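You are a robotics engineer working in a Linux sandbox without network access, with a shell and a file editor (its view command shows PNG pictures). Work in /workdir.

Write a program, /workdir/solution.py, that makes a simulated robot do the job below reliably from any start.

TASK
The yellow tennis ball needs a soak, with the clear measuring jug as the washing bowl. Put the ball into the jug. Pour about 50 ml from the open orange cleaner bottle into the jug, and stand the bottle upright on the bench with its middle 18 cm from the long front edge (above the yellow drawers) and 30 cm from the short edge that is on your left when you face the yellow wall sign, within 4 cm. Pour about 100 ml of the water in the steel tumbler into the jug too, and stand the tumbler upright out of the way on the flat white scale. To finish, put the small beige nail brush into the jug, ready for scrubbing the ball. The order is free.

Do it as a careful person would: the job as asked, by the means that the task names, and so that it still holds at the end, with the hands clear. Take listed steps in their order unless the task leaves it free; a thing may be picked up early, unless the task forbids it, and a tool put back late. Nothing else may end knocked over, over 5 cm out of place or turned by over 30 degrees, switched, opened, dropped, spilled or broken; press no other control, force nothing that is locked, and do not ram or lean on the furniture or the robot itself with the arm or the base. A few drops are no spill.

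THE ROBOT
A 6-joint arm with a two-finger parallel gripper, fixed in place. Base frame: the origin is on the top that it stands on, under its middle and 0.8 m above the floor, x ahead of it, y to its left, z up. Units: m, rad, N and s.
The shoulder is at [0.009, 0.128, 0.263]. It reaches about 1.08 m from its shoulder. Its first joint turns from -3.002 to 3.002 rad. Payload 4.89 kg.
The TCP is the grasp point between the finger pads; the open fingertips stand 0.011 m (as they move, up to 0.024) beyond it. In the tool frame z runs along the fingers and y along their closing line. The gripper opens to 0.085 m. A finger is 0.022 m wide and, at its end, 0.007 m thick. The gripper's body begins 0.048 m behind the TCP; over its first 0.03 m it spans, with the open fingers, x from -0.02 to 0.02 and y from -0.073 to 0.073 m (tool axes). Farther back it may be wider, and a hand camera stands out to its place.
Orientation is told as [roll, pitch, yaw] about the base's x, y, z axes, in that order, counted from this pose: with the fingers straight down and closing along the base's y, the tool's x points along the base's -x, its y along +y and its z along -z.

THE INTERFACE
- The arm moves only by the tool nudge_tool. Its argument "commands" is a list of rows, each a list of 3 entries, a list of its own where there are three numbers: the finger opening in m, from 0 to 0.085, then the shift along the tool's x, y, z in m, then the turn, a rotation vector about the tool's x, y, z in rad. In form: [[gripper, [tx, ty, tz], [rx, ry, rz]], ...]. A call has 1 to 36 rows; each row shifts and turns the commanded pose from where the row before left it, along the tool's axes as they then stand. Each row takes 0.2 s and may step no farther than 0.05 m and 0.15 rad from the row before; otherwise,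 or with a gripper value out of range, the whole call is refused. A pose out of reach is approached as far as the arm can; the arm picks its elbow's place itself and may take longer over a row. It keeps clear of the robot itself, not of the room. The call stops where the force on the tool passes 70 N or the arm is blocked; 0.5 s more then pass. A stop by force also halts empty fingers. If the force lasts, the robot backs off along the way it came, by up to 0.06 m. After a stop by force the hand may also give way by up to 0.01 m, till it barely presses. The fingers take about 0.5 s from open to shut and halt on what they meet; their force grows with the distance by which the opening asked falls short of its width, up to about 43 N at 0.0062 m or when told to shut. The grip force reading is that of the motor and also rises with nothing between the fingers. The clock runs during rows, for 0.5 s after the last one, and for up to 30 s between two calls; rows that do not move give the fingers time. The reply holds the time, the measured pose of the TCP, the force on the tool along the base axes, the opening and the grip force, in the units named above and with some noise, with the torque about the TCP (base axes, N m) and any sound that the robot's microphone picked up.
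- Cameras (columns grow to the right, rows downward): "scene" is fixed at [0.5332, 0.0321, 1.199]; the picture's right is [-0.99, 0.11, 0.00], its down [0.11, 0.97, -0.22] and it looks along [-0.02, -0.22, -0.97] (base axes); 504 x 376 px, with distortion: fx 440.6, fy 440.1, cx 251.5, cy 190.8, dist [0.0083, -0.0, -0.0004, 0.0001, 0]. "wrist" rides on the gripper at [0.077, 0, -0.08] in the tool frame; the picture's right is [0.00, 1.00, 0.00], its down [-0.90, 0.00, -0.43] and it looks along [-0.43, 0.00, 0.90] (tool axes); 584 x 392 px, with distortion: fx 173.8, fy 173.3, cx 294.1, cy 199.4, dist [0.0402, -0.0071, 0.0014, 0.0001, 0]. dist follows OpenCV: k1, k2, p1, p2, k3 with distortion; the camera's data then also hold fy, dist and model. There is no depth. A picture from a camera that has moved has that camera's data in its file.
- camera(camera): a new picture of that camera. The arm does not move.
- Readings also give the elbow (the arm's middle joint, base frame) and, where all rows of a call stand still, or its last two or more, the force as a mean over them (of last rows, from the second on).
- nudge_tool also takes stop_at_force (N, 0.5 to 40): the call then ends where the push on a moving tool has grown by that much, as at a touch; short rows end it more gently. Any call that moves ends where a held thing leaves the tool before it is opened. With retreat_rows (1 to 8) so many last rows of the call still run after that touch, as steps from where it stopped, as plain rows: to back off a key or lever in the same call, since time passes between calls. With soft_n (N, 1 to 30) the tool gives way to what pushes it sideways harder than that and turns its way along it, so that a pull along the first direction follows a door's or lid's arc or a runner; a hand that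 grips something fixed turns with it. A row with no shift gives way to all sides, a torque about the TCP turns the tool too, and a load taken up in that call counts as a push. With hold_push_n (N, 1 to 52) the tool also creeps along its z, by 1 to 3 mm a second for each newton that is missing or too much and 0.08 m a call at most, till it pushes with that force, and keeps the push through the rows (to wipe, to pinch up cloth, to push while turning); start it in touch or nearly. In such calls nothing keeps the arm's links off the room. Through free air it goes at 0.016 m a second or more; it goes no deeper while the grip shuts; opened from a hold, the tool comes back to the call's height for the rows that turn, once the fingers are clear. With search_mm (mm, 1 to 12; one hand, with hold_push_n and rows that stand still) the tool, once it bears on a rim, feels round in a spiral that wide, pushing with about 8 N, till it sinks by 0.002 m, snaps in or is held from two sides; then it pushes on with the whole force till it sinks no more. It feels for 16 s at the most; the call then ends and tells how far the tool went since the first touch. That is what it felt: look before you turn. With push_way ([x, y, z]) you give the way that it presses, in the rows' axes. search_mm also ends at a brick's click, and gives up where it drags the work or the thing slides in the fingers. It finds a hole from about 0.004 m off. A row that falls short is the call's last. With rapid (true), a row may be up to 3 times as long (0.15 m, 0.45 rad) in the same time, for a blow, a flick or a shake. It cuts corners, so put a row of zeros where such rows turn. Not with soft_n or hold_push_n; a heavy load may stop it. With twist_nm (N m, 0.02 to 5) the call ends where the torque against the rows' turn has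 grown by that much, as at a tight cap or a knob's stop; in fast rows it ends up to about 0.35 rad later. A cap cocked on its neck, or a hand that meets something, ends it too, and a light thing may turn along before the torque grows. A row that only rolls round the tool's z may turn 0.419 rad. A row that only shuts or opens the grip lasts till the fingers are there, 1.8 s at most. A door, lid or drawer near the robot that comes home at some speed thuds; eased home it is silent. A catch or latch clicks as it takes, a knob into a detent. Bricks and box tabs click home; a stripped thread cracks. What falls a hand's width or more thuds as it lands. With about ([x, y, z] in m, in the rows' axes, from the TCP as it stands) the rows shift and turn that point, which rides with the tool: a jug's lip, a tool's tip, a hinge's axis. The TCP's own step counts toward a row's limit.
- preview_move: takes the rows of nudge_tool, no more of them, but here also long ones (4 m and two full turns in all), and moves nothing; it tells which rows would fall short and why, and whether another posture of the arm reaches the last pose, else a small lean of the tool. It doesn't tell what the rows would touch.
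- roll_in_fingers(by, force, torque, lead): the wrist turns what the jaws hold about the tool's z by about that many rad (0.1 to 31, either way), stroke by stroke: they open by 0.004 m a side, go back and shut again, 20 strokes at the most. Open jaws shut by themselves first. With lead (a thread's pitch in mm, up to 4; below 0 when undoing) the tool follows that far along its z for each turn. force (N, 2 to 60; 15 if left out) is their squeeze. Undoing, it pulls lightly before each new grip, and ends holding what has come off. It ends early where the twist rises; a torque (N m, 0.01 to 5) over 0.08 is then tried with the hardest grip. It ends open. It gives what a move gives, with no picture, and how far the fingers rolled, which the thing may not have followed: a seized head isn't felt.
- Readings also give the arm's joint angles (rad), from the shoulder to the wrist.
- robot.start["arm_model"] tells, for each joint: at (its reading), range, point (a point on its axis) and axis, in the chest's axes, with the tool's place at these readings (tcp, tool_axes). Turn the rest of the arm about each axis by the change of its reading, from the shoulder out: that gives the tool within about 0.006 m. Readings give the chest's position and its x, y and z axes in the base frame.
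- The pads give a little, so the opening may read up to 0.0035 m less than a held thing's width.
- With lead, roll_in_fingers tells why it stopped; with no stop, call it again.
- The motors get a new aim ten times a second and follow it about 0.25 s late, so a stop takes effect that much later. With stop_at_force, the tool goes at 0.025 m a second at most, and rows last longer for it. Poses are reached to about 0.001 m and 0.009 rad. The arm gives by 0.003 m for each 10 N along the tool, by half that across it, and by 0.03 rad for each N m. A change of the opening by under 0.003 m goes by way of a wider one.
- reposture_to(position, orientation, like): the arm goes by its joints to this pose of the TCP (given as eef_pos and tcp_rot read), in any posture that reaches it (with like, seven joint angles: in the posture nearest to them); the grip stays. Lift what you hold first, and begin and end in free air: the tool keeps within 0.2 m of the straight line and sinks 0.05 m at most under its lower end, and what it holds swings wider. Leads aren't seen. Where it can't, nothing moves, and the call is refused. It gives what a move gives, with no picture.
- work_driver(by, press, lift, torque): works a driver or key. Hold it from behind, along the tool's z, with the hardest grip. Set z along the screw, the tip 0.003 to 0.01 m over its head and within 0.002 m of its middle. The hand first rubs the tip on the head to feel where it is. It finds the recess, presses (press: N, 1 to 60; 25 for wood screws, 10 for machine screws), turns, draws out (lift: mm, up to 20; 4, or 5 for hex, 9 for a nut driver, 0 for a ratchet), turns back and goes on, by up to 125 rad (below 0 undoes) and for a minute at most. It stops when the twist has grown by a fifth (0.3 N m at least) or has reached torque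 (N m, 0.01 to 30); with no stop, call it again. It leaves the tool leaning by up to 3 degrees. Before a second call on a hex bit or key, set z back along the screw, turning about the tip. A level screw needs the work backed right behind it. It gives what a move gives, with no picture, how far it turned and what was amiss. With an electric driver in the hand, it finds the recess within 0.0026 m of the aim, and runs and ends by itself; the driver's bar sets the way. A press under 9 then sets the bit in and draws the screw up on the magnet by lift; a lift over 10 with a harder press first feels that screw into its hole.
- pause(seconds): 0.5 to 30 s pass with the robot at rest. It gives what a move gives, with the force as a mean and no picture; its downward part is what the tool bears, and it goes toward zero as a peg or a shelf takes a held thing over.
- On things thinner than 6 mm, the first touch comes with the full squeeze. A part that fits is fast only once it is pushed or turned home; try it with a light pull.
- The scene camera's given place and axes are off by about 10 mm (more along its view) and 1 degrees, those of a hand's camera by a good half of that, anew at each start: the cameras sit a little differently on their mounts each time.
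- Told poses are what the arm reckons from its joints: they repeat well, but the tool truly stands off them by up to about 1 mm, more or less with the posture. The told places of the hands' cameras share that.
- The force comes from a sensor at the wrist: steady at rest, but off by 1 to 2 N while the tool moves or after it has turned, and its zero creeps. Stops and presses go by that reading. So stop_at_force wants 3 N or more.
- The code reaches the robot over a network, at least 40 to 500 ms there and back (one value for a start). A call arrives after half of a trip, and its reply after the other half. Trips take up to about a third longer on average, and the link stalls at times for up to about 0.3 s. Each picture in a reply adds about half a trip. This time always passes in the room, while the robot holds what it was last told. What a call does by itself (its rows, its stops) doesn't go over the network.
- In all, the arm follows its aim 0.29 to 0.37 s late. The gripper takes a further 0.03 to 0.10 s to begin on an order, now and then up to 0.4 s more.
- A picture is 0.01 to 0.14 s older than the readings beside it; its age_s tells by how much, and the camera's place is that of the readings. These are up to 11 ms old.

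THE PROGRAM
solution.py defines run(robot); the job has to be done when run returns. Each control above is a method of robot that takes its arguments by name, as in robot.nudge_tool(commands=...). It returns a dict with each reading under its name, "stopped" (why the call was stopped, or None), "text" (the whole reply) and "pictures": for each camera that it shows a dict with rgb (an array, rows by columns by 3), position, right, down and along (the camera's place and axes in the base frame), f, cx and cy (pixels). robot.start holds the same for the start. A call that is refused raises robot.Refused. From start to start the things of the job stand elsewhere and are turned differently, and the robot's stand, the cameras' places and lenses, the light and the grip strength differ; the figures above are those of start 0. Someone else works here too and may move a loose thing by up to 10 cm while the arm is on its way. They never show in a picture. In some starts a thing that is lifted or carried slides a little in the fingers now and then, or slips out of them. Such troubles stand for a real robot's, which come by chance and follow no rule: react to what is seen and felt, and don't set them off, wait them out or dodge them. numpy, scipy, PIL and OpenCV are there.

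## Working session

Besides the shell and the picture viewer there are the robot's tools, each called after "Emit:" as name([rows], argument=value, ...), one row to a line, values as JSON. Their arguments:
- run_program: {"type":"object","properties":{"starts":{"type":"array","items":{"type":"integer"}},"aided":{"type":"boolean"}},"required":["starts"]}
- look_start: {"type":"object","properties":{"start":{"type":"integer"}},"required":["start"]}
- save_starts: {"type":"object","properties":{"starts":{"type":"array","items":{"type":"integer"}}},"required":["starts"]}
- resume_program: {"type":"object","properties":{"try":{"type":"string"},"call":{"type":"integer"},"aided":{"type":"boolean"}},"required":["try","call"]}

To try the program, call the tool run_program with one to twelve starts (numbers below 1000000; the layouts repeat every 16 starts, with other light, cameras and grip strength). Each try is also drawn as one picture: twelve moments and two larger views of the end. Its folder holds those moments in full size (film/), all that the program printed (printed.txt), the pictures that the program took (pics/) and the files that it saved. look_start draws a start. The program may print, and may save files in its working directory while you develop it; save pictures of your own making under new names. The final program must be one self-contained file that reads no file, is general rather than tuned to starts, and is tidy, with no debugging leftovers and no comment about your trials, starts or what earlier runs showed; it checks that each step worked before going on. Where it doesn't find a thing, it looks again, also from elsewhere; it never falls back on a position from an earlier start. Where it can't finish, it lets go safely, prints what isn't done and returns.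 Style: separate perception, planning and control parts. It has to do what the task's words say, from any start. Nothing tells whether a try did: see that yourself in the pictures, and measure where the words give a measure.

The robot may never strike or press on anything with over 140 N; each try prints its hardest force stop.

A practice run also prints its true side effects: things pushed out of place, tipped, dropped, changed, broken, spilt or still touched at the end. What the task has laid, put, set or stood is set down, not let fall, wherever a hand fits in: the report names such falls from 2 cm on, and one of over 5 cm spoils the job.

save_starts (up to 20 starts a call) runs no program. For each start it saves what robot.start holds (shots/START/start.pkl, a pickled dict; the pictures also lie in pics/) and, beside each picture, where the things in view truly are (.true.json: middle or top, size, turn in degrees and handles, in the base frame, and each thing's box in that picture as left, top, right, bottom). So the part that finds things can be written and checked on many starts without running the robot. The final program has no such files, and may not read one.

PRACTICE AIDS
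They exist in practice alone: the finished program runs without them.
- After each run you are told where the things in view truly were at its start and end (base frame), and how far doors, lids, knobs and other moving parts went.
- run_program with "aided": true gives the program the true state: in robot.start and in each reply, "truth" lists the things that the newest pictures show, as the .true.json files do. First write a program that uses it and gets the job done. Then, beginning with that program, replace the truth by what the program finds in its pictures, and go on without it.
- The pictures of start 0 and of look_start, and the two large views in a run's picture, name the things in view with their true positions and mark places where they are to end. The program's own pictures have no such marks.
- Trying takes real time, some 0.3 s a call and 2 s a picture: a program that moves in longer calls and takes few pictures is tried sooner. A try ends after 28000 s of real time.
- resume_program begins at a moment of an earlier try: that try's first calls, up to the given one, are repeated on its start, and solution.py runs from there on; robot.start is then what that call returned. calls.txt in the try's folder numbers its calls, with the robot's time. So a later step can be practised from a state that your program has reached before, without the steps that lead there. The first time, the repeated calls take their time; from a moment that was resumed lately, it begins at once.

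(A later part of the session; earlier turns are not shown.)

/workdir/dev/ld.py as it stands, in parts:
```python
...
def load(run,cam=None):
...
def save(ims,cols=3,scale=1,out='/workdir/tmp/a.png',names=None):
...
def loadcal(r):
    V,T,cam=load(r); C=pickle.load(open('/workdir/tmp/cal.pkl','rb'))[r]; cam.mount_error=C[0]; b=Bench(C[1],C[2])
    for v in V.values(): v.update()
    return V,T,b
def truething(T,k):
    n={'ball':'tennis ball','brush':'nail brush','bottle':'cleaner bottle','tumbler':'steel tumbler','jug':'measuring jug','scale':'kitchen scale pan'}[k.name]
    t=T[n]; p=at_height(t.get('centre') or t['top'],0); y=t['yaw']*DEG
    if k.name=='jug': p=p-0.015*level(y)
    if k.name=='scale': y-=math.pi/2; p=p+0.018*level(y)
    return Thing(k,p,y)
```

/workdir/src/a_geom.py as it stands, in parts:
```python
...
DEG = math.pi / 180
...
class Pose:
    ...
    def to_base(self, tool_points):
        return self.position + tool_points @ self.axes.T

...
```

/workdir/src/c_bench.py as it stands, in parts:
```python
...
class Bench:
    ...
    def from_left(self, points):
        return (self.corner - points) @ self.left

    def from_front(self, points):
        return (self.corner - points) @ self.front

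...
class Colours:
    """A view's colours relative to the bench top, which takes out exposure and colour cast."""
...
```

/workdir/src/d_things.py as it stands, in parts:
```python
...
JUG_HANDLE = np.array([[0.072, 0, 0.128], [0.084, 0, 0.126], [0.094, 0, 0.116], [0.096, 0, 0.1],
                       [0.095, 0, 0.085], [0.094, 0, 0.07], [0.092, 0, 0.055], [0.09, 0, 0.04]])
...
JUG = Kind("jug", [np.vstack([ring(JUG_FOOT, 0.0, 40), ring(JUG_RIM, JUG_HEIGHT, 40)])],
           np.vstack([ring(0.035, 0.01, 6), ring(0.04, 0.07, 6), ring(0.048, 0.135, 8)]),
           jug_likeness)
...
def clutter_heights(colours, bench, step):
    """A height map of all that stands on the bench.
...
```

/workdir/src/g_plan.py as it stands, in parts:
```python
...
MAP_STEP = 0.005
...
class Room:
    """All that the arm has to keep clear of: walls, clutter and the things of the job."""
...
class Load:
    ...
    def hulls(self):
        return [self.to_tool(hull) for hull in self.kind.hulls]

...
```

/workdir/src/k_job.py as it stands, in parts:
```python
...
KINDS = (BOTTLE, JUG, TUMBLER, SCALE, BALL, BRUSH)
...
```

```bash
cd /workdir && cat src/g_plan.py
```

```text
# ======================================================================================
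# Planning
# ======================================================================================

MAP_STEP = 0.005
ROOMY = 0.04  # more clearance than this makes no pose better
ROBOT_PLATE = np.array([[x, y, z] for x in (-0.25, 0.13) for y in (-0.24, 0.14) for z in (0, 0.11)])
CAMERA_BODY = np.array([[x, y, z] for x in (0.03, 0.102) for y in (-0.03, 0.03)
                        for z in (-0.125, -0.078)])
APPROACH = (0.2, 0.14, 0.09, 0.045)  # the hand looks at a thing from these distances
LIFT = 0.17


class Kinematics:
    """Closed-form postures of the arm, with the elbow up."""

    def __init__(self, start):
        model = start["arm_model"]
        points = np.array(model["point"]) + start["chest position"]
        axes = np.array(model["axis"])
        self.pivot = points[0]
        self.upper_arm = np.linalg.norm(np.cross(points[3] - points[1], axes[1]))
        self.forearm = np.linalg.norm(np.cross(points[4] - points[3], axes[1]))
        self.side_offset = (points[5] - points[0]) @ axes[1]
        self.wrist_link = abs((points[6] - points[5]) @ axes[5])
        self.hand_length = (np.add(model["tcp"], start["chest position"]) - points[5]) @ axes[6]
        self.ranges = np.array(model["range"])[[0, 1, 3, 4, 5, 6]] + [0.08, -0.08]
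        self.ranges[2, 0] = 0.4  # keeps the elbow from stretching

    def solve(self, pose):
        """The six joint angles and points along the links, or None if out of reach."""
        axes = pose.axes
        along = axes[:, 2]
        wrist = pose.position - self.hand_length * along - self.pivot
        radius = math.hypot(wrist[0], wrist[1])
        if radius < self.side_offset + 0.05:
            return None
        base = bearing(wrist) - math.asin(self.side_offset / radius)
        out, side = level(base), level(base + math.pi / 2)
        bend = math.acos(side @ along)
        back = side * math.cos(bend) - along
        pitch = math.atan2(back @ out, back[2])
        link = out * math.cos(pitch) - UP * math.sin(pitch)
        knuckle = wrist - self.wrist_link * link
        r, z = knuckle @ out, knuckle[2]
        cosine = (r * r + z * z - self.upper_arm ** 2 - self.forearm ** 2) / (
            2 * self.upper_arm * self.forearm)
        if abs(cosine) > 1 or r < 0.08:
            return None
        elbow = math.acos(cosine)
        shoulder = math.atan2(r, z) - math.atan2(self.forearm * math.sin(elbow),
                                                 self.upper_arm + self.forearm * cosine)
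        roll = math.atan2(axes[:, 0] @ np.cross(link, along), -axes[:, 0] @ link)
        joints = np.array([base, shoulder, elbow, shoulder + elbow - pitch, bend, roll])
        if (joints < self.ranges[:, 0]).any() or (joints > self.ranges[:, 1]).any():
            return None
        chain = [self.upper_arm * (out * math.sin(shoulder) + UP * math.cos(shoulder)),
                 out * r + UP * z, knuckle, wrist, wrist + 0.09 * along]
        return joints, self.pivot + np.linspace(chain[:-1], chain[1:], 7).reshape(-1, 3)

    def unwound(self, pose):
        """The same pose with the heading that the last joint reaches without passing its stop."""
        wrist = pose.position - self.hand_length * pose.axes[:, 2] - self.pivot
        radius = max(math.hypot(wrist[0], wrist[1]), self.side_offset)
        base = bearing(wrist) - math.asin(self.side_offset / radius)
        return replace(pose, heading=base + (pose.heading - base) % math.tau)


def surface_points(hulls, spacing=0.012):
    """A thinned-out cloud of the corners of convex bodies and of the lines between them."""
    points = []
    for hull in hulls:
        count = min(int(np.linalg.norm(np.ptp(hull, axis=0)) / spacing) + 2, 12)
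        few = hull[::1 + len(hull) // 40]
        points += [hull, np.linspace(few[:, None], few[None, :], count).reshape(-1, 3)]
    points = np.vstack(points)
    return points[np.unique(np.round(points / spacing), axis=0, return_index=True)[1]]


class Solid:
    """A convex body that tells a lower bound of the distance to it."""

    def __init__(self, corners):
        self.faces = np.unique(spatial.ConvexHull(corners).equations.round(4), axis=0)
        self.centre = corners.mean(0)
        self.radius = np.linalg.norm(corners - self.centre, axis=1).max()

    def distances(self, points):
        ways = np.linalg.norm(points - self.centre, axis=1) - self.radius
        near = ways < 0.1
        ways[near] = (points[near] @ self.faces[:, :3].T + self.faces[:, 3]).max(1)
        return ways


def solids_of(thing):
    hulls = thing.hulls()
    if thing.kind is JUG:
        hulls.append(thing.to_base(np.vstack([JUG_HANDLE + [0.004, y, 0] for y in (-0.012, 0.012)]
                                             + [[[-0.072, 0, JUG_HEIGHT]]])))
    return [Solid(hull) for hull in hulls]


class Room:
    """All that the arm has to keep clear of: walls, clutter and the things of the job."""

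    def __init__(self, bench, heights, things):
        self.bench = bench
        self.things, self.solids = {}, {}
        self.plate = Solid(ROBOT_PLATE)
        cells = bench.cells(MAP_STEP).reshape(-1, 3) + 0.016 * UP
        known = self.plate.distances(cells) < 0.015
        for thing in things:
            self.note(thing)
            known |= self.solids[thing.kind.name][0].distances(cells) < 0.012
        heights = np.where(known.reshape(heights.shape), 0, heights)
        heights = ndimage.grey_closing(ndimage.grey_opening(heights, 3), 6)
        levels = np.arange(0, TALLEST_CLUTTER + 0.06, MAP_STEP)
        self.field = (ndimage.distance_transform_edt(levels >= 1.1 * heights[..., None])
                      - 0.5) * MAP_STEP

    def note(self, thing):
        self.things[thing.kind.name] = thing
        self.solids[thing.kind.name] = solids_of(thing)

    def forget(self, kind):
        self.solids.pop(kind.name, None)

    def distances(self, points, ignore=()):
        """How far these points are from the nearest obstacle, the bench top aside."""
        along, across = self.bench.from_left(points), self.bench.from_front(points)
        index = np.array([along, across, points[:, 2]]) / MAP_STEP
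        inside = np.clip(index, 0, np.array(self.field.shape)[:, None] - 1)
        ways = [np.hypot(ndimage.map_coordinates(self.field, inside, order=1),
                         np.linalg.norm(index - inside, axis=0) * MAP_STEP),
                along, BENCH_DEPTH - 0.02 - across, self.plate.distances(points)]
        ignored = [kind.name for kind in ignore]
        ways += [solid.distances(points) for name, solids in self.solids.items()
                 if name not in ignored for solid in solids]
        return np.min(ways, axis=0)


@dataclass(frozen=True)
class Grip:
    """How a kind of thing is taken."""
    height: float  # of the grasp point
    leans: tuple  # in degrees, the best first
    opening: float  # on the way in and out
    squeeze: float  # the opening that is asked while it is held
    widths: tuple  # the opening that is read while it is held
    short: float = 0.0  # how far the grasp point stays short of the thing's axis


GRIPS = {
    "bottle": Grip(0.148, (58,), FULL_OPENING, 0.0, (0.052, 0.067), 0.007),
    "tumbler": Grip(0.077, (35,), FULL_OPENING, 0.0, (0.056, 0.074)),
    "ball": Grip(0.035, (0, 15, 30, 45), FULL_OPENING, 0.05, (0.05, 0.067)),
    "brush": Grip(0.032, (0, 15, 30, 45, 55), 0.062, 0.0, (0.028, 0.042)),
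}


@dataclass(frozen=True)
class Load:
    """A held thing: its foot and its axes in the tool frame."""
    kind: Kind
    foot: np.ndarray
    axes: np.ndarray

    @classmethod
    def taken(cls, thing, pose):
        """A thing as it lies between the shut fingers, which centre it and turn it their way."""
        foot = pose.to_tool(thing.foot) * [1, 0, 1]
        return cls(thing.kind, foot, pose.axes.T @ turn(pose.heading * UP))

    @property
    def upright_lean(self):
        """The lean of the hand at which the thing stands upright."""
        return math.atan2(self.axes[0, 2], -self.axes[2, 2])

    def to_tool(self, own_points):
        return self.foot + own_points @ self.axes.T

    def hulls(self):
        return [self.to_tool(hull) for hull in self.kind.hulls]

    def standing(self, place, heading):
        """The hand pose that stands the thing on a place."""
        return Pose.putting(self.foot, place, heading, self.upright_lean)


def line(start, goal, pivot=np.zeros(3)):
    """Poses that take a point of the tool along a straight line while the hand turns evenly."""
    ends = [np.append(p.to_base(pivot), [p.heading, p.lean]) for p in (start, goal)]
    count = int((np.abs(ends[1] - ends[0]) / [0.02, 0.02, 0.02, 0.1, 0.05]).max()) + 2
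    return [Pose.putting(pivot, row[:3], row[3], row[4]) for row in np.linspace(*ends, count)]


def swing(start, goal, pivot):
    """Poses that swing round the arm's first joint from one pose to another."""
    ends = [np.array([bearing(p.position - pivot), distance(p.position, pivot), p.position[2],
                      p.heading, p.lean]) for p in (start, goal)]
    count = int((np.abs(ends[1] - ends[0]) / [0.04, 0.025, 0.025, 0.12, 0.1]).max()) + 2
    return [Pose(at_height(pivot + radius * level(angle), z), heading, lean)
            for angle, radius, z, heading, lean in np.linspace(*ends, count)]


class Planner:
    """Chooses hand poses and routes that are in reach and keep clear of the room."""

    HEADINGS = np.arange(0, 360, 10) * DEG

    def __init__(self, kinematics, room):
        self.kinematics, self.room = kinematics, room

    @staticmethod
    def body(opening, load=None):
        """Points of the hand and of what it holds, in the tool frame."""
        return surface_points(hand_hulls(opening) + [CAMERA_BODY] + (load.hulls() if load else []))

    def clearance(self, poses, body, ignore=(), enough=-1.0):
        """The least clearance over some poses; -1 where one is out of reach or under enough."""
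        least = 1.0
        for pose in poses:
            posture = self.kinematics.solve(pose)
            if posture is None:
                return -1.0
            links = posture[1]
            least = min(least, (self.room.distances(links) - 0.06).min(), links[:, 2].min() - 0.06,
                        self.room.distances(pose.to_base(body), ignore).min())
            if least < enough:
                return -1.0
        return least

    def best(self, options, body, ignore, what):
        """The best of some (poses, cost) options: the roomiest, with its cost taken off."""
        winner, top = None, -1.0
        for poses, cost in sorted(options, key=lambda option: option[1]):
            if ROOMY - cost <= top:
                break
            room = self.clearance(poses, body, ignore, enough=max(top + cost, -0.004))
            if room > -1 and min(room, ROOMY) - cost > top:
                winner, top = poses, min(room, ROOMY) - cost
        if winner is None:
            raise Failure(f"there is no room to {what}")
        return winner

    def effort(self, pose, now):
        """A small cost for turning the hand far and for ending near the last joint's stop."""
        pose = self.kinematics.unwound(pose)
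        from_stop = abs(wrap(pose.heading - bearing(pose.position - self.kinematics.pivot) + 0.2))
        return 0.001 * abs(pose.heading - now.heading) + 0.01 * max(0.5 - from_stop, 0)

    def route(self, start, goal, body):
        """Paths that lead up, across and down, at the lowest height that is roomy."""
        goal = self.kinematics.unwound(goal)
        lowest = max(start.position[2], goal.position[2])
        found, top = None, 0.005
        for z in np.arange(lowest, max(lowest, 0.5) + 0.01, 0.03):
            first, last = start.raised_to(z), goal.raised_to(z)
            for across in (swing(first, last, self.kinematics.pivot),
                           *(swing(first, middle, self.kinematics.pivot)
                             + swing(middle, last, self.kinematics.pivot)[1:]
                             for middle in self.turning_poses(first, last))):
                room = self.clearance(across, body, enough=top)
                if room > top and self.unbroken(across):
                    found, top = [line(start, first), across, line(last, goal)], room
                    if top >= ROOMY:
                        return found
        if found is None:
            raise Failure("there is no free way for the hand")
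        return found

    def turning_poses(self, first, last):
        """Poses at an easy distance from the arm's base, where the hand can turn any way."""
        pivot = self.kinematics.pivot
        for pose in (first, last):
            spot = at_height(pivot + 0.48 * level(bearing(pose.position - pivot)), pose.position[2])
            for share in (0.5, 0.0, 1.0):
                yield Pose(spot, first.heading + share * (last.heading - first.heading),
                           first.lean + share * (last.lean - first.lean))

    def unbroken(self, path):
        rolls = [self.kinematics.solve(pose)[0][-1] for pose in path]
        return np.abs(np.diff(rolls)).max() < 1

    def look(self, spot, targets, view, now):
        """The pose that puts the camera at a spot and shows it most of the target points."""
        options = []
        for heading in self.HEADINGS[::2]:
            for lean in np.array([0, 12, 25, 38]) * DEG:
                pose = Pose.putting(CAMERA_IN_TOOL, spot, heading, lean)
                seen = view.sees(view.hand_position + pose.to_tool(targets) @ view.hand_axes.T)
                options.append(([pose], 0.05 * (1 - seen.mean()) + self.effort(pose, now)))
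        return self.best(options, self.body(FULL_OPENING), (), "look from there")[0]

    @staticmethod
    def grasp_at(thing, heading, lean):
        """The grasp of a thing from about this heading."""
        grip = GRIPS[thing.kind.name]
        if thing.kind.turns:
            heading += wrap(2 * (thing.yaw - heading)) / 2
        return Pose(thing.foot + grip.height * UP - grip.short * level(heading), heading, lean)

    @staticmethod
    def ways_in(pose, cost):
        """Options that lead to a pose: the pose, the points of its approach, and a lift."""
        for slope in {min(pose.lean, 35 * DEG), pose.lean / 3}:
            poses = [pose.backed_off(way, slope) for way in (0,) + APPROACH + (0.02,)]
            poses += [pose.shifted(rise * UP) for rise in (0.05, 0.1, LIFT)]
            yield poses, cost + 0.015 * (min(pose.lean, 35 * DEG) - slope)

    def grasp(self, thing, now):
        """A grasp, and the shifts from it to the points of its approach, the farthest first."""
        grip = GRIPS[thing.kind.name]
        options = []
        for heading in (thing.yaw, thing.yaw + math.pi) if thing.kind.turns else self.HEADINGS:
            for lean in grip.leans:
                pose = self.kinematics.unwound(self.grasp_at(thing, heading, lean * DEG))
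                options += self.ways_in(pose, self.effort(pose, now) + 1e-4 * lean)
        grasp, *approach = self.best(options, self.body(grip.opening), [thing.kind],
                                     f"take the {thing.kind.name}")
        return grasp, [pose.position - grasp.position for pose in approach[:len(APPROACH)]]

    def set_down(self, load, place, now, ignore=()):
        """The pose that stands a load on a place, and the shift that takes the hand off it."""
        options = []
        for heading in self.HEADINGS:
            pose = self.kinematics.unwound(load.standing(place, heading))
            options += self.ways_in(pose, self.effort(pose, now))
        pose, clear, *_ = self.best(options, self.body(FULL_OPENING), ignore,
                                    f"stand the {load.kind.name}")
        return pose, clear.position - pose.position

    def release(self, load, jug, now):
        """The pose that holds a load as deep in the jug as the hand's knuckles let it."""
        middle = np.vstack(load.hulls()).mean(0) * [1, 0, 0]
        place = at_height(jug.foot, JUG_HEIGHT - 0.012)
        options = []
        for heading in self.HEADINGS:
            pose = self.kinematics.unwound(Pose.putting(middle, place, heading, 0.0))
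            options.append(([pose, pose.shifted(0.12 * UP)], self.effort(pose, now)))
        return self.best(options, self.body(FULL_OPENING), [JUG], "reach into the jug")[0]


class Pour:
    """The hand poses that tilt a held vessel about its lip, just above the jug."""

    GAP = 0.02

    def __init__(self, load, lip, jug, heading):
        self.load, self.jug, self.heading = load, jug, heading
        self.lip = load.to_tool(lip)
        self.points = surface_points(load.hulls() + hand_hulls(0.065))

    def pose(self, tilt):
        spot = at_height(self.jug.foot - 0.012 * level(self.heading), 0)
        pose = Pose.putting(self.lip, spot, self.heading, self.load.upright_lean - tilt)
        points = pose.to_base(self.points)
        beyond_rim = np.linalg.norm((points - self.jug.foot)[:, :2], axis=1) - JUG_RIM - 0.04
        needed = JUG_HEIGHT + self.GAP - np.clip(beyond_rim, 0, 0.02) - points[:, 2]
        return pose.shifted(needed.max() * UP)

    def path(self, first, last):
        count = int(abs(last - first) / (2 * DEG)) + 2
        return [self.pose(tilt) for tilt in np.linspace(first, last, count)]

    @classmethod
    def plan(cls, planner, load, lip, jug, steepest, now):
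        pour = cls(load, lip, jug, 0.0)
        options = []
        for pour.heading in planner.HEADINGS:
            poses = [pour.pose(tilt) for tilt in np.linspace(0, steepest, 7)]
            options.append((poses, planner.effort(poses[0], now)))
        poses = planner.best(options, planner.body(0.065, load), [JUG], "pour")
        pour.heading = planner.kinematics.unwound(poses[0]).heading
        return pour
```

```bash
cd /workdir && cat src/h_ctrl.py src/k_job.py dev/wrap.py dev/ld.py dev/t_plan.py dev/sheet.py
```

```text
# ======================================================================================
# Control
# ======================================================================================

ROW_TIME = 0.2
MAX_ROWS = 36


class Slipped(Failure):
    """What the hand held has left it."""


class Blocked(Failure):
    """The hand did not get where it was sent."""


@dataclass(frozen=True)
class Pace:
    speed: float
    turn_speed: float


FREE, CARRY, GENTLE, CREEP = Pace(0.2, 0.6), Pace(0.12, 0.4), Pace(0.06, 0.2), Pace(0.012, 0.1)


class Hand:
    """Moves the arm along paths, works the fingers and takes pictures."""

    def __init__(self, robot, kinematics):
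        self.robot, self.kinematics = robot, kinematics
        self.camera = Camera()
        self.opening = FULL_OPENING
        self.load = None
        self._take(robot.start)
        self.pose = self._measured_pose()

    def _take(self, reply):
        self.reading = reply
        self.position = np.array(reply["eef_pos"], float)
        self.axes = Rotation.from_euler("xyz", reply["tcp_rot"]).as_matrix() * [-1, 1, -1]
        self.width = reply["gripper_width"]

    def _measured_pose(self):
        heading = bearing(self.axes[:, 1]) + math.pi / 2
        lean = math.atan2(self.axes[:, 2] @ level(heading), -self.axes[2, 2])
        return self.kinematics.unwound(Pose(self.position, heading, lean))

    def _send(self, poses, **options):
        """One call through these poses; tells why it was stopped, if it was."""
        rows, position, axes = [], self.position, self.axes
        for pose in poses:
            rows.append([float(self.opening), ((pose.position - position) @ axes).tolist(),
                         turn_between(axes, pose.axes).tolist()])
            position, axes = pose.position, pose.axes
        try:
            self._take(self.robot.nudge_tool(commands=rows, **options))
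        except self.robot.Refused as refusal:
            raise Blocked(f"a move was refused: {refusal}") from refusal
        stopped = self.reading["stopped"]
        short = (np.linalg.norm(self.position - position) > 0.008
                 or np.linalg.norm(turn_between(self.axes, axes)) > 0.05)
        self.pose = self._measured_pose() if stopped or short else poses[-1]
        self._check_load(stopped)
        return stopped or ("the arm fell short" if short else None)

    def _check_load(self, stopped):
        if self.load and ("left the tool" in (stopped or "")
                          or self.width < GRIPS[self.load.kind.name].widths[0]):
            name, self.load = self.load.kind.name, None
            raise Slipped(f"the {name} slipped out of the fingers")

    @staticmethod
    def _timed(path, pace):
        """Lists of one pose for each row, call by call, that ease in and out along a path."""
        table = np.array([np.append(pose.position, [pose.heading, pose.lean]) for pose in path])
        steps = np.diff(table, axis=0)
        times = np.append(0, np.cumsum(1e-6 + np.maximum(
            np.linalg.norm(steps[:, :3], axis=1) / pace.speed,
            np.linalg.norm(steps[:, 3:], axis=1) / pace.turn_speed)))
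        calls = math.ceil(times[-1] / ROW_TIME / (MAX_ROWS - 4))
        count = math.ceil(times[-1] / ROW_TIME / calls) + 2
        speeds = np.minimum(np.minimum(np.arange(count), np.arange(count)[::-1]) + 1, 3)
        shares = np.append(np.cumsum(speeds) / speeds.sum(), 1.0)
        for call in range(calls):
            moments = (call + shares) * times[-1] / calls
            rows = np.column_stack([np.interp(moments, times, column) for column in table.T])
            yield [Pose(row[:3], row[3], row[4]) for row in rows]

    def follow(self, path, pace, touch=None):
        """Goes along a path. With a touch force it may end early, and tells whether it did."""
        if len(path) == 2 and np.allclose(path[0].to_base(UP), path[1].to_base(UP), atol=1e-4) \
                and abs(path[0].heading - path[1].heading) < 1e-4:
            return False
        options = {"stop_at_force": touch} if touch else {}
        for poses in self._timed(path, pace):
            stopped = self._send(poses, **options)
            if stopped and touch and "as was asked" in stopped:
                return True
            if stopped:
                raise Blocked(stopped)
        return False

    def move(self, goal, pace, touch=None, pivot=np.zeros(3)):
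        goal = replace(goal, heading=self.pose.heading + wrap(goal.heading - self.pose.heading))
        return self.follow(line(self.pose, goal, pivot), pace, touch)

    def set_opening(self, opening, steps=1):
        """Shuts or opens the fingers; in several steps it goes more softly."""
        for self.opening in np.linspace(self.width, opening, steps + 1)[1:].clip(0, FULL_OPENING):
            self._send([self.pose] * (4 if steps == 1 else 1))

    def wait(self, seconds):
        self._take(self.robot.pause(seconds=seconds))
        self._check_load(self.reading["stopped"])

    def view_of(self, picture):
        return View(picture, self.camera, self.position, self.axes, self.width)

    def look(self):
        return self.view_of(self.robot.camera(camera="wrist")["pictures"]["wrist"])


# ======================================================================================
# The job
# ======================================================================================

CLEANER_DOSE, WATER_DOSE = 50, 100
BOTTLE_FROM_LEFT, BOTTLE_FROM_FRONT = 0.30, 0.18
LEAST_MATCH = 0.22
KINDS = (BOTTLE, JUG, TUMBLER, SCALE, BALL, BRUSH)


class Job:
    def __init__(self, robot):
        self.kinematics = Kinematics(robot.start)
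        self.hand = Hand(robot, self.kinematics)
        self.first_view = self.hand.view_of(robot.start["pictures"]["wrist"])
        self.bench = self.room = self.planner = None
        self.poured = {}

    # ---- looking ---------------------------------------------------------------------

    def travel(self, goal):
        hand = self.hand
        body = self.planner.body(hand.width, hand.load)
        for path in self.planner.route(hand.pose, goal, body):
            hand.follow(path, CARRY if hand.load else FREE)

    def look_from(self, spots, targets):
        """Views of the target points from those of the camera spots that are in reach."""
        views = []
        for spot in spots:
            try:
                self.travel(self.planner.look(spot, targets, self.first_view, self.hand.pose))
            except (Blocked, Slipped):
                raise
            except Failure:
                continue
            views.append(self.hand.look())
        return views

    def survey(self):
        """Finds the bench, the camera's mount, the things and the clutter."""
        hand = self.hand
        wrist = -self.kinematics.hand_length * UP
        hand.move(Pose.putting(wrist, at_height(hand.pose.to_base(wrist), 0.68),
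                               hand.pose.heading, CAMERA_PITCH), FREE, pivot=wrist)
        views = [self.first_view, hand.look()]
        front, offset = find_front_edge(views)
        left = np.cross(front, UP)
        rough = Bench(offset * front + (BENCH_LENGTH - 0.1) * left, front)
        unknown = np.full(rough.cells(MAP_STEP).shape[:2], TALLEST_CLUTTER)
        self.planner = Planner(self.kinematics, Room(rough, unknown / 1.1, []))
        pivot = self.kinematics.pivot
        spots = [at_height(pivot + ahead * left + (offset - inward - pivot @ front) * front, z)
                 for ahead, inward, z in SURVEY_SPOTS]
        cells = rough.cells(0.05).reshape(-1, 3)
        reach = np.linalg.norm((cells - pivot)[:, :2], axis=1)
        views += self.look_from(spots, cells[(reach > 0.15) & (reach < 1.25)])
        self.bench = find_bench(views, front, offset)
        calibrate_mount(hand.camera, views, self.bench)
        self.bench = find_bench(views, self.bench.front, self.bench.corner @ self.bench.front)
        colours = [Colours(view, self.bench) for view in views]
        things = [self.search(kind, colours) for kind in KINDS]
        self.room = Room(self.bench, clutter_heights(colours, self.bench, MAP_STEP), things)
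        self.planner = Planner(self.kinematics, self.room)

    def search(self, kind, colours):
        thing = Finder(kind, colours).search(self.bench.cells(0.01))
        if kind is JUG:
            thing = replace(thing, yaw=handle_heading(thing, colours))
        return thing

    def locate(self, kind):
        """Looks all round the place where a thing was last seen, and finds it anew."""
        last = self.room.things[kind.name].foot
        targets = last + np.vstack([ring(0.15, z, 8) for z in (0, 0.1)])
        spots = [last + 0.45 * UP + 0.15 * level(angle) for angle in np.arange(4) * math.pi / 2]
        thing = self.search(kind, [Colours(v, self.bench) for v in self.look_from(spots, targets)])
        if thing.match < LEAST_MATCH:
            raise Failure(f"the {kind.name} is not to be seen")
        self.room.note(thing)
        return thing

    def recheck(self, kind):
        """The thing as a new picture shows it, or None if it is not where it was."""
        thing = self.room.things[kind.name]
        view = self.hand.look()
        if self.hand.load:
            view.hide(self.hand.load.hulls(), 10)
        seen = Finder(kind, [Colours(view, self.bench)]).refine(thing)
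        note("recheck", kind.name, (seen.foot - thing.foot)[:2] * 1000, (seen.yaw - thing.yaw) / DEG, seen.match)
        if seen.match < LEAST_MATCH or distance(seen.foot, thing.foot) > 0.008:
            return None
        return replace(thing, foot=(thing.foot + seen.foot) / 2)

    # ---- taking and putting ------------------------------------------------------------

    def pick(self, kind):
        hand, grip = self.hand, GRIPS[kind.name]
        for _ in range(4):
            grasp, approach = self.planner.grasp(self.room.things[kind.name], hand.pose)
            note("grasp", kind.name, grasp.heading / DEG, grasp.lean / DEG)
            hand.opening = grip.opening
            self.travel(grasp.shifted(approach[0]))
            for shift in approach[1:] + [np.zeros(3)]:
                thing = self.recheck(kind)
                if thing is None:
                    break
                self.room.note(thing)
                grasp = self.planner.grasp_at(thing, grasp.heading, grasp.lean)
                if hand.move(grasp.shifted(shift), GENTLE, touch=7 if shift[2] < 0.05 else None):
                    break
            else:
                hand.look()
                hand.set_opening(grip.squeeze)
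                note("width", hand.width, hand.reading["grip_force"])
                if grip.widths[0] < hand.width < grip.widths[1]:
                    hand.load = Load.taken(thing, grasp)
                    self.room.forget(kind)
                    hand.look()
                    hand.move(grasp.shifted(0.02 * UP), CREEP)
                    hand.look()
                    hand.move(grasp.shifted(LIFT * UP), GENTLE)
                    hand.look()
                    return
                hand.set_opening(grip.opening)
            hand.move(grasp.shifted(approach[0]), GENTLE)
            self.locate(kind)
        raise Failure(f"the {kind.name} could not be taken")

    def stand(self, place, ignore=()):
        hand, load = self.hand, self.hand.load
        pose, clear = self.planner.set_down(load, place, hand.pose, ignore)
        note("stand", pose.heading / DEG)
        self.travel(pose.shifted(LIFT * UP))
        hand.look()
        hand.move(pose.shifted(0.015 * UP), GENTLE)
        touched = hand.move(pose.shifted(-0.012 * UP), Pace(0.008, 0.1), touch=3.5)
        note("touch", touched, (hand.position - pose.position) * 1000)
        hand.load = None
        hand.set_opening(FULL_OPENING)
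        hand.move(hand.pose.shifted(clear), GENTLE)
        self.room.note(Thing(load.kind, place, pose.heading))
        self.recheck(load.kind)

    def put_in_jug(self, kind):
        hand = self.hand
        self.pick(kind)
        pose = self.planner.release(hand.load, self.room.things["jug"], hand.pose)
        self.travel(pose.shifted(0.12 * UP))
        self.recheck(JUG)
        hand.move(pose.shifted(0.05 * UP), GENTLE)
        self.recheck(JUG)
        touched = hand.move(pose, GENTLE, touch=4)
        note("in jug", touched)
        hand.load = None
        hand.set_opening(0.072 if kind is BALL else 0.048, 3)
        hand.move(pose.shifted(0.12 * UP), GENTLE)
        hand.set_opening(FULL_OPENING)
        hand.look()

    def dose(self, lip, tilts):
        hand = self.hand
        pour = Pour.plan(self.planner, hand.load, lip, self.room.things["jug"], max(tilts) * DEG + 0.1, hand.pose)
        note("pour", pour.heading / DEG, [round(pour.pose(t * DEG).to_base(pour.lip)[2], 3) for t in tilts])
        self.travel(pour.pose(0))
        now = 0
        for tilt in tilts:
            if tilt == now:
                hand.wait(1)
            hand.follow(pour.path(now * DEG, tilt * DEG), GENTLE)
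            now = tilt
            mark(f"{hand.load.kind.name}{tilt}")
            self.recheck(JUG)

    def run(self):
        self.survey()
        for thing in self.room.things.values():
            note("found", thing.kind.name, thing.foot[:2] * 1000, thing.yaw / DEG, thing.match)
        self.pick(BOTTLE)
        self.dose(np.array([BOTTLE_MOUTH, 0, BOTTLE_HEIGHT]),
                  [60, 70, 78, 82, 85, 87, 88, 89, 89.5, 90, 90.5, 91, 92, 93, 95, 95, 95, 95, 91, 90, 89, 88, 85, 82, 70, 0])
        self.stand(self.bench.point(BOTTLE_FROM_LEFT, BOTTLE_FROM_FRONT))
        self.pick(TUMBLER)
        self.dose(np.array([TUMBLER_RIM, 0, TUMBLER_HEIGHT]), [20, 30, 40, 55, 62, 69, 69, 69, 40, 30, 0])
        self.stand(at_height(self.room.things["scale"].foot, SCALE_SIZE[2]), [SCALE])
        self.put_in_jug(BALL)
        self.put_in_jug(BRUSH)


SURVEY_SPOTS = ((0.25, 0.48, 0.5), (0.52, 0.5, 0.55), (0.78, 0.42, 0.48), (0.85, 0.17, 0.45),
                (0.75, -0.1, 0.48), (0.55, 0.18, 0.55), (0.5, -0.14, 0.5), (0.25, -0.1, 0.5),
                (0.27, 0.18, 0.47))


def run(robot):
    Job(robot).run()


import pickle as _pk, traceback as _tb
_LOG=[]; _NOTES=[]; _TAG=['']; _LAST=[None]
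def _fmt(a):
    if isinstance(a,(float,np.floating)): return '%.3g'%a if abs(a)<100 else '%.0f'%a
    if isinstance(a,np.ndarray): return np.array2string(a,precision=1,suppress_small=True)
    return str(a)
def note(*a): _NOTES.append('%5.1f #%d '%(_LAST[0]['time'] if _LAST[0] else 0,len(_LOG)-1)+' '.join(map(_fmt,a)))
def mark(t): _TAG[0]=t
class _Spy:
    def __init__(s,r):
        s.r=r; s.start=r.start; s.Refused=r.Refused; s.keep(r.start)
        if 'wrist' in r.start.get('pictures',{}): _LOG.append(('start','wrist',{'pictures':{'wrist':r.start['pictures']['wrist']},'truth':r.start.get('truth'),'reading':_LAST[0]}))
    def keep(s,x):
        _LAST[0]={k:v for k,v in x.items() if k not in('pictures','truth','text')}
        if x.get('stopped') and 'as was asked' not in x['stopped']: note('STOPPED',x['stopped'][:90])
        for l in x.get('text','').split('\n'):
            if l.startswith('heard'): note(l)
        return x
    def nudge_tool(s,**k): return s.keep(s.r.nudge_tool(**k))
    def pause(s,**k): return s.keep(s.r.pause(**k))
    def camera(s,camera):
        r=s.r.camera(camera=camera); _LOG.append((_TAG[0] or 'n%d'%len(_LOG),camera,dict(r,reading=_LAST[0]))); _TAG[0]=''; return r
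_JOB=[]
_init=Job.__init__
def _spyinit(s,robot): _init(s,robot); _JOB.append(s)
Job.__init__=_spyinit
_run=run
def run(robot):
    try: _run(_Spy(robot))
    except Exception: note(_tb.format_exc()); print(_tb.format_exc()[-400:])
    finally:
        _pk.dump(_LOG,open('log.pkl','wb')); open('notes.txt','w').write('\n'.join(_NOTES)+'\n')
        j=_JOB[0]
        if j.bench: _pk.dump((j.hand.camera.mount_error,j.bench.corner,j.bench.front),open('cal.pkl','wb'))
import sys,pickle,glob,json,time
from PIL import Image
for _f in sorted(glob.glob('/workdir/src/[a-y]_*.py')): exec(compile(open(_f).read(),_f,'exec'))
def rpy(r): return Rotation.from_euler('xyz',r).as_matrix()@np.diag([-1.,1,-1])
def mkview(pic,cam,rd=None):
    if rd is None:
        A=np.column_stack([pic['right'],pic['down'],pic['along']]); u,_,vt=np.linalg.svd(A); A=u@vt
        s,c=0.4297,0.903; M=np.array([[0,-c,-s],[1,0,0],[0,-s,c]]); R=A@M.T
        return View(pic,cam,np.array(pic['position'])-R@np.array([0.077,0,-0.08]),R,0.085)
    return View(pic,cam,np.array(rd['eef_pos']),rpy(rd['tcp_rot']),rd['gripper_width'])
def load(run,cam=None):
    cam=cam or Camera(); V={}; T={}
    for tag,c,r in pickle.load(open(f'/workdir/runs/{run}/log.pkl','rb')):
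        for t in r.get('truth') or []: T.setdefault(t['name'],t)
        if c=='wrist':
            v=mkview(r['pictures'][c],cam,r.get('reading')); v.truth={t['name']:t for t in r.get('truth') or []}; v.reading=r.get('reading'); v.tag=tag
            k=tag
            while k in V: k+="'"
            V[k]=v
    return V,T,cam
def save(ims,cols=3,scale=1,out='/workdir/tmp/a.png',names=None):
    L=[]
    for k,i in enumerate(ims):
        i=np.clip(i,0,255).astype(np.uint8)
        if i.ndim==2: i=np.dstack([i]*3)
        if scale!=1: i=cv2.resize(i,None,fx=scale,fy=scale,interpolation=cv2.INTER_AREA if scale<1 else cv2.INTER_CUBIC)
        i=np.ascontiguousarray(i)
        if names: cv2.putText(i,str(names[k]),(4,14),0,0.5,(255,255,0))
        L.append(i)
    h=max(i.shape[0] for i in L); w=max(i.shape[1] for i in L)
    W=np.zeros((h*(-(-len(L)//cols)),w*cols,3),np.uint8)
    for k,i in enumerate(L): W[(k//cols)*h:(k//cols)*h+i.shape[0],(k%cols)*w:(k%cols)*w+i.shape[1]]=i
    Image.fromarray(W).save(out)
SURV=[f'013_start{i}' for i in range(12)]+[f'014_start{i}' for i in (13,14,15)]
def benchframe(T):
    b=T['cleaning bench top']; yaw=(b['yaw']-90)*DEG; return at_height(b['top'],0),level(yaw),level(yaw+math.pi/2)
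def loadcal(r):
    V,T,cam=load(r); C=pickle.load(open('/workdir/tmp/cal.pkl','rb'))[r]; cam.mount_error=C[0]; b=Bench(C[1],C[2])
    for v in V.values(): v.update()
    return V,T,b
def truething(T,k):
    n={'ball':'tennis ball','brush':'nail brush','bottle':'cleaner bottle','tumbler':'steel tumbler','jug':'measuring jug','scale':'kitchen scale pan'}[k.name]
    t=T[n]; p=at_height(t.get('centre') or t['top'],0); y=t['yaw']*DEG
    if k.name=='jug': p=p-0.015*level(y)
    if k.name=='scale': y-=math.pi/2; p=p+0.018*level(y)
    return Thing(k,p,y)
exec(open('/workdir/dev/ld.py').read())
def note(*a): pass
for r in SURV:
    V,T,b=loadcal(r); C=[Colours(v,b) for v in V.values()]; t0=time.time()
    th=[truething(T,k) for k in KINDS]; room=Room(b,clutter_heights(C,b,MAP_STEP),th)
    kin=Kinematics(pickle.load(open('/workdir/shots/0/start.pkl','rb'))); P=Planner(kin,room); now=Pose(np.array([.3,0,.45]),math.pi,0.4); s=r[-2:]
    def go(goal,body):
        global now
        ps=P.route(now,goal,body); now=ps[-1][-1]; return ps[1][0].position[2]
    try:
      for k,lip,st in ((BOTTLE,[BOTTLE_MOUTH,0,BOTTLE_HEIGHT],100),(TUMBLER,[TUMBLER_RIM,0,TUMBLER_HEIGHT],80),(BALL,0,0),(BRUSH,0,0)):
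        t=room.things[k.name]; g,ap=P.grasp(t,now); body=P.body(GRIPS[k.name].opening); c=P.clearance([g]+[g.shifted(x) for x in ap],body,[k]); go(g.shifted(ap[0]),body)
        s+=' |%s %3.0f %2.0f c%2.0f'%(k.name[:2],g.heading/DEG,g.lean/DEG,min(c*1000,99)); L=Load.taken(t,g); room.forget(k); now=g.shifted(.17*UP); body=P.body(.06,L)
        if st:
            p=Pour.plan(P,L,np.array(lip),room.things['jug'],st*DEG,now); z=go(p.pose(0),body); pl=b.point(.3,.18) if k is BOTTLE else at_height(room.things['scale'].foot,.018)
            d,cl=P.set_down(L,pl,now,[SCALE]); z2=go(d.shifted(.17*UP),body); s+=' p%3.0f %.2f s%3.0f c%2.0f %.2f'%(p.heading/DEG,z,d.heading/DEG,min(99,1000*P.clearance([d],P.body(.085),[SCALE])),z2); now=d.shifted(cl); room.note(Thing(k,pl,d.heading))
        else:
            d=P.release(L,room.things['jug'],now); z=go(d.shifted(.12*UP),body); s+=' r%3.0f %.2f'%(d.heading/DEG,z)
    except Failure as e: s+=' FAIL %s'%e
    print(s,'%.0fs'%(time.time()-t0))
import sys,pickle,numpy as np,cv2
from PIL import Image
def sheet(run,tags,cols=3,scale=1.0,crop=None,gain=1.0,out='/workdir/tmp/a.png'):
    L=pickle.load(open(f'/workdir/runs/{run}/log.pkl','rb')); ims=[]
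    for t in tags:
        cam='scene' if t.startswith('S:') else 'wrist'; t=t.replace('S:','')
        P=[r['pictures'][c]['rgb'] for tag,c,r in L if tag==t and c==cam]
        im=np.clip(np.mean(P,0)*gain,0,255).astype(np.uint8)
        if crop and cam=='wrist': im=im[crop[1]:crop[3],crop[0]:crop[2]]
        im=cv2.resize(im,None,fx=scale,fy=scale,interpolation=cv2.INTER_CUBIC); cv2.putText(im,t,(4,14),0,0.5,(255,255,0)); ims.append(im)
    h=max(i.shape[0] for i in ims); w=max(i.shape[1] for i in ims)
    W=np.zeros((h*((len(ims)+cols-1)//cols),w*cols,3),np.uint8)
    for k,i in enumerate(ims): W[(k//cols)*h:(k//cols)*h+i.shape[0],(k%cols)*w:(k%cols)*w+i.shape[1]]=i
    Image.fromarray(W).save(out)
```

```bash
cd /workdir && python3 dev/t_plan.py; ls runs; python3 - <<'E'
import json
for t in json.load(open('/workdir/shots/0/pics/'+[f for f in __import__('os').listdir('/workdir/shots/0/pics') if 'scene.true' in f][0])): print(t)
E
```

```text
t0 |bo 270 58 c33 p270 0.35 s 60 c46 0.35 |tu  70 35 c40 p 70 0.28 s-30 c45 0.39 |ba   0 45 c45 r 20 0.25 |br 285 45 c38 r280 0.25 2s
t1 |bo 102 58 c25 p100 0.35 s340 c21 0.35 |tu 330 35 c44 p330 0.28 s300 c40 0.30 |ba 230  0 c41 r230 0.25 |br 259  0 c45 r260 0.25 1s
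t2 |bo 215 58 c24 p230 0.35 s280 c40 0.35 |tu 280 35 c48 p280 0.28 s210 c43 0.30 |ba 200  0 c43 r200 0.25 |br 200  0 c 0 r200 0.25 1s
t3 |bo  12 58 c-1 p 50 0.35 s 50 c45 0.35 |tu 100 35 c42 p100 0.28 s-20 c32 0.30 |ba  20  0 c43 r 20 0.25 |br   6 15 c 0 r 20 0.25 1s
t4 |bo  17 58 c19 p 10 0.35 s 60 c49 0.35 |tu 250 35 c46 p250 0.28 s220 c43 0.30 |ba 220  0 c46 r220 0.25 |br 128 30 c42 r130 0.25 1s
t5 |bo 298 58 c41 p300 0.35 s 60 c46 0.35 |tu  60 35 c41 p 60 0.28 s-30 c43 0.30 |ba 270 45 c40 r270 0.25 |br 227 30 c51 r230 0.25 2s
t6 FAIL there is no free way for the hand 1s
t7 FAIL there is no free way for the hand 1s
t8 |bo 286 58 c33 p290 0.35 s280 c40 0.35 |tu 280 35 c48 p280 0.28 s260 c46 0.27 |ba 260  0 c50 r260 0.25 |br 272 45 c46 r270 0.25 1s
t9 |bo  90 58 c40 p 90 0.35 s 60 c48 0.35 |tu 110 35 c47 p110 0.28 s210 c43 0.27 |ba 230  0 c44 r230 0.25 |br 217  0 c51 r220 0.25 1s
10 |bo 270 58 c33 p270 0.35 s280 c46 0.35 |tu 280 35 c48 p280 0.28 s-20 c34 0.36 |ba 120  0 c41 r120 0.25 |br 274 45 c27 r270 0.25 2s
11 |bo 284 58 c43 p280 0.35 s 60 c41 0.35 |tu  70 35 c42 p 70 0.28 s-30 c40 0.27 |ba  30  0 c42 r 30 0.25 |br 174  0 c40 r170 0.25 1s
13 |bo 270 58 c20 p270 0.35 s 60 c49 0.35 |tu 250 35 c14 p250 0.28 s250 c46 0.27 |ba 250  0 c41 r250 0.25 |br 227  0 c52 r230 0.25 1s
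14 |bo 270 58 c33 p270 0.35 s280 c45 0.35 |tu 280 35 c48 p280 0.28 s250 c43 0.30 |ba 150 30 c28 r150 0.25 |br 225  0 c44 r220 0.25 1s
15 |bo 235 58 c17 p230 0.35 s280 c40 0.35 |tu 280 35 c48 p280 0.28 s260 c41 0.30 |ba 260  0 c46 r260 0.25 |br 246 45 c44 r250 0.25 1s
002_start1
003_start0
004_start0
004_start16
005_start0
006_start0
007_start0
008_start0
009_start0
010_start0
011_start0
011_start10
011_start11
011_start16
011_start2
011_start32
012_start10
013_start0
013_start1
013_start10
013_start11
013_start2
013_start3
013_start4
013_start5
013_start6
013_start7
013_start8
013_start9
014_start13
014_start14
014_start15
time_s
things
```

View /workdir/start0/pics/000_scene.png

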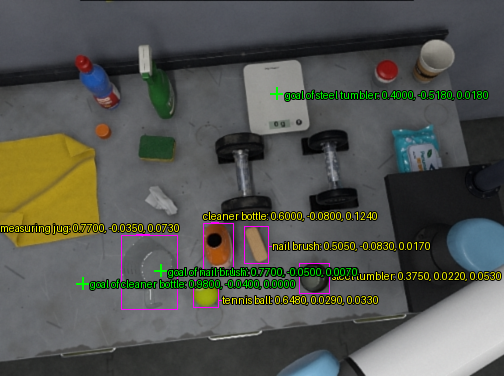

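```bash
cd /workdir && cat > dev/t_map.py <<'E'
exec(open('/workdir/dev/ld.py').read())
ims=[]
for r in ['013_start2','013_start3','013_start6','013_start7','014_start13','013_start4']:
    V,T,b=loadcal(r); C=[Colours(v,b) for v in V.values()]
    th=[truething(T,k) for k in KINDS]; H=clutter_heights(C,b,MAP_STEP); room=Room(b,H,th)
    hh=(room.field<0).sum(-1)*MAP_STEP
    im=cv2.applyColorMap(np.clip(hh/0.3*255,0,255).astype(np.uint8).T[::-1].copy(),cv2.COLORMAP_TURBO)[...,::-1]
    im=np.ascontiguousarray(cv2.resize(im,None,fx=2.5,fy=2.5,interpolation=cv2.INTER_NEAREST))
    px=lambda p:np.stack([b.from_left(p)/MAP_STEP*2.5,im.shape[0]-b.from_front(p)/MAP_STEP*2.5],-1).astype(np.int32)
    for t in th:
        cv2.polylines(im,[cv2.convexHull(px(t.hulls()[0]))],True,(255,255,255))
        if t.kind is JUG: cv2.polylines(im,[px(t.to_base(JUG_HANDLE))],False,(255,255,255))
    cv2.circle(im,tuple(map(int,px(np.array([0.009,0,0])))),5,(255,0,0),-1)
    ims.append(im); print(r,[(t.kind.name,t.foot[:2].round(3).tolist(),round(t.yaw/DEG)) for t in th])
save(ims,2)
E
python3 dev/t_map.py
```

```text
013_start2 [('bottle', [0.544, -0.066], 35), ('jug', [0.72, -0.05], 90), ('tumbler', [0.371, 0.016], -174), ('scale', [0.35, -0.5], -270), ('ball', [0.576, 0.041], -76), ('brush', [0.422, -0.098], 20)]
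013_start3 [('bottle', [0.611, -0.071], 12), ('jug', [0.769, -0.018], -94), ('tumbler', [0.282, 0.054], 116), ('scale', [0.4, -0.5], -270), ('ball', [0.524, 0.03], -57), ('brush', [0.477, -0.103], 6)]
013_start6 [('bottle', [0.588, -0.053], -149), ('jug', [0.77, -0.05], 90), ('tumbler', [0.458, -0.071], 80), ('scale', [0.4, -0.5], -270), ('ball', [0.599, 0.073], -124), ('brush', [0.433, 0.113], -153)]
013_start7 [('bottle', [0.584, -0.083], -177), ('jug', [0.772, -0.021], -76), ('tumbler', [0.33, -0.041], -42), ('scale', [0.4, -0.5], -270), ('ball', [0.618, 0.057], 105), ('brush', [0.474, -0.046], 125)]
014_start13 [('bottle', [0.6, -0.08], 90), ('jug', [0.756, -0.031], -93), ('tumbler', [0.298, -0.11], -107), ('scale', [0.4, -0.5], -270), ('ball', [0.6, 0.064], 138), ('brush', [0.43, 0.078], 47)]
013_start4 [('bottle', [0.593, -0.068], 17), ('jug', [0.77, -0.05], 90), ('tumbler', [0.476, -0.078], 102), ('scale', [0.4, -0.5], -270), ('ball', [0.591, 0.075], 47), ('brush', [0.269, 0.066], -52)]
```

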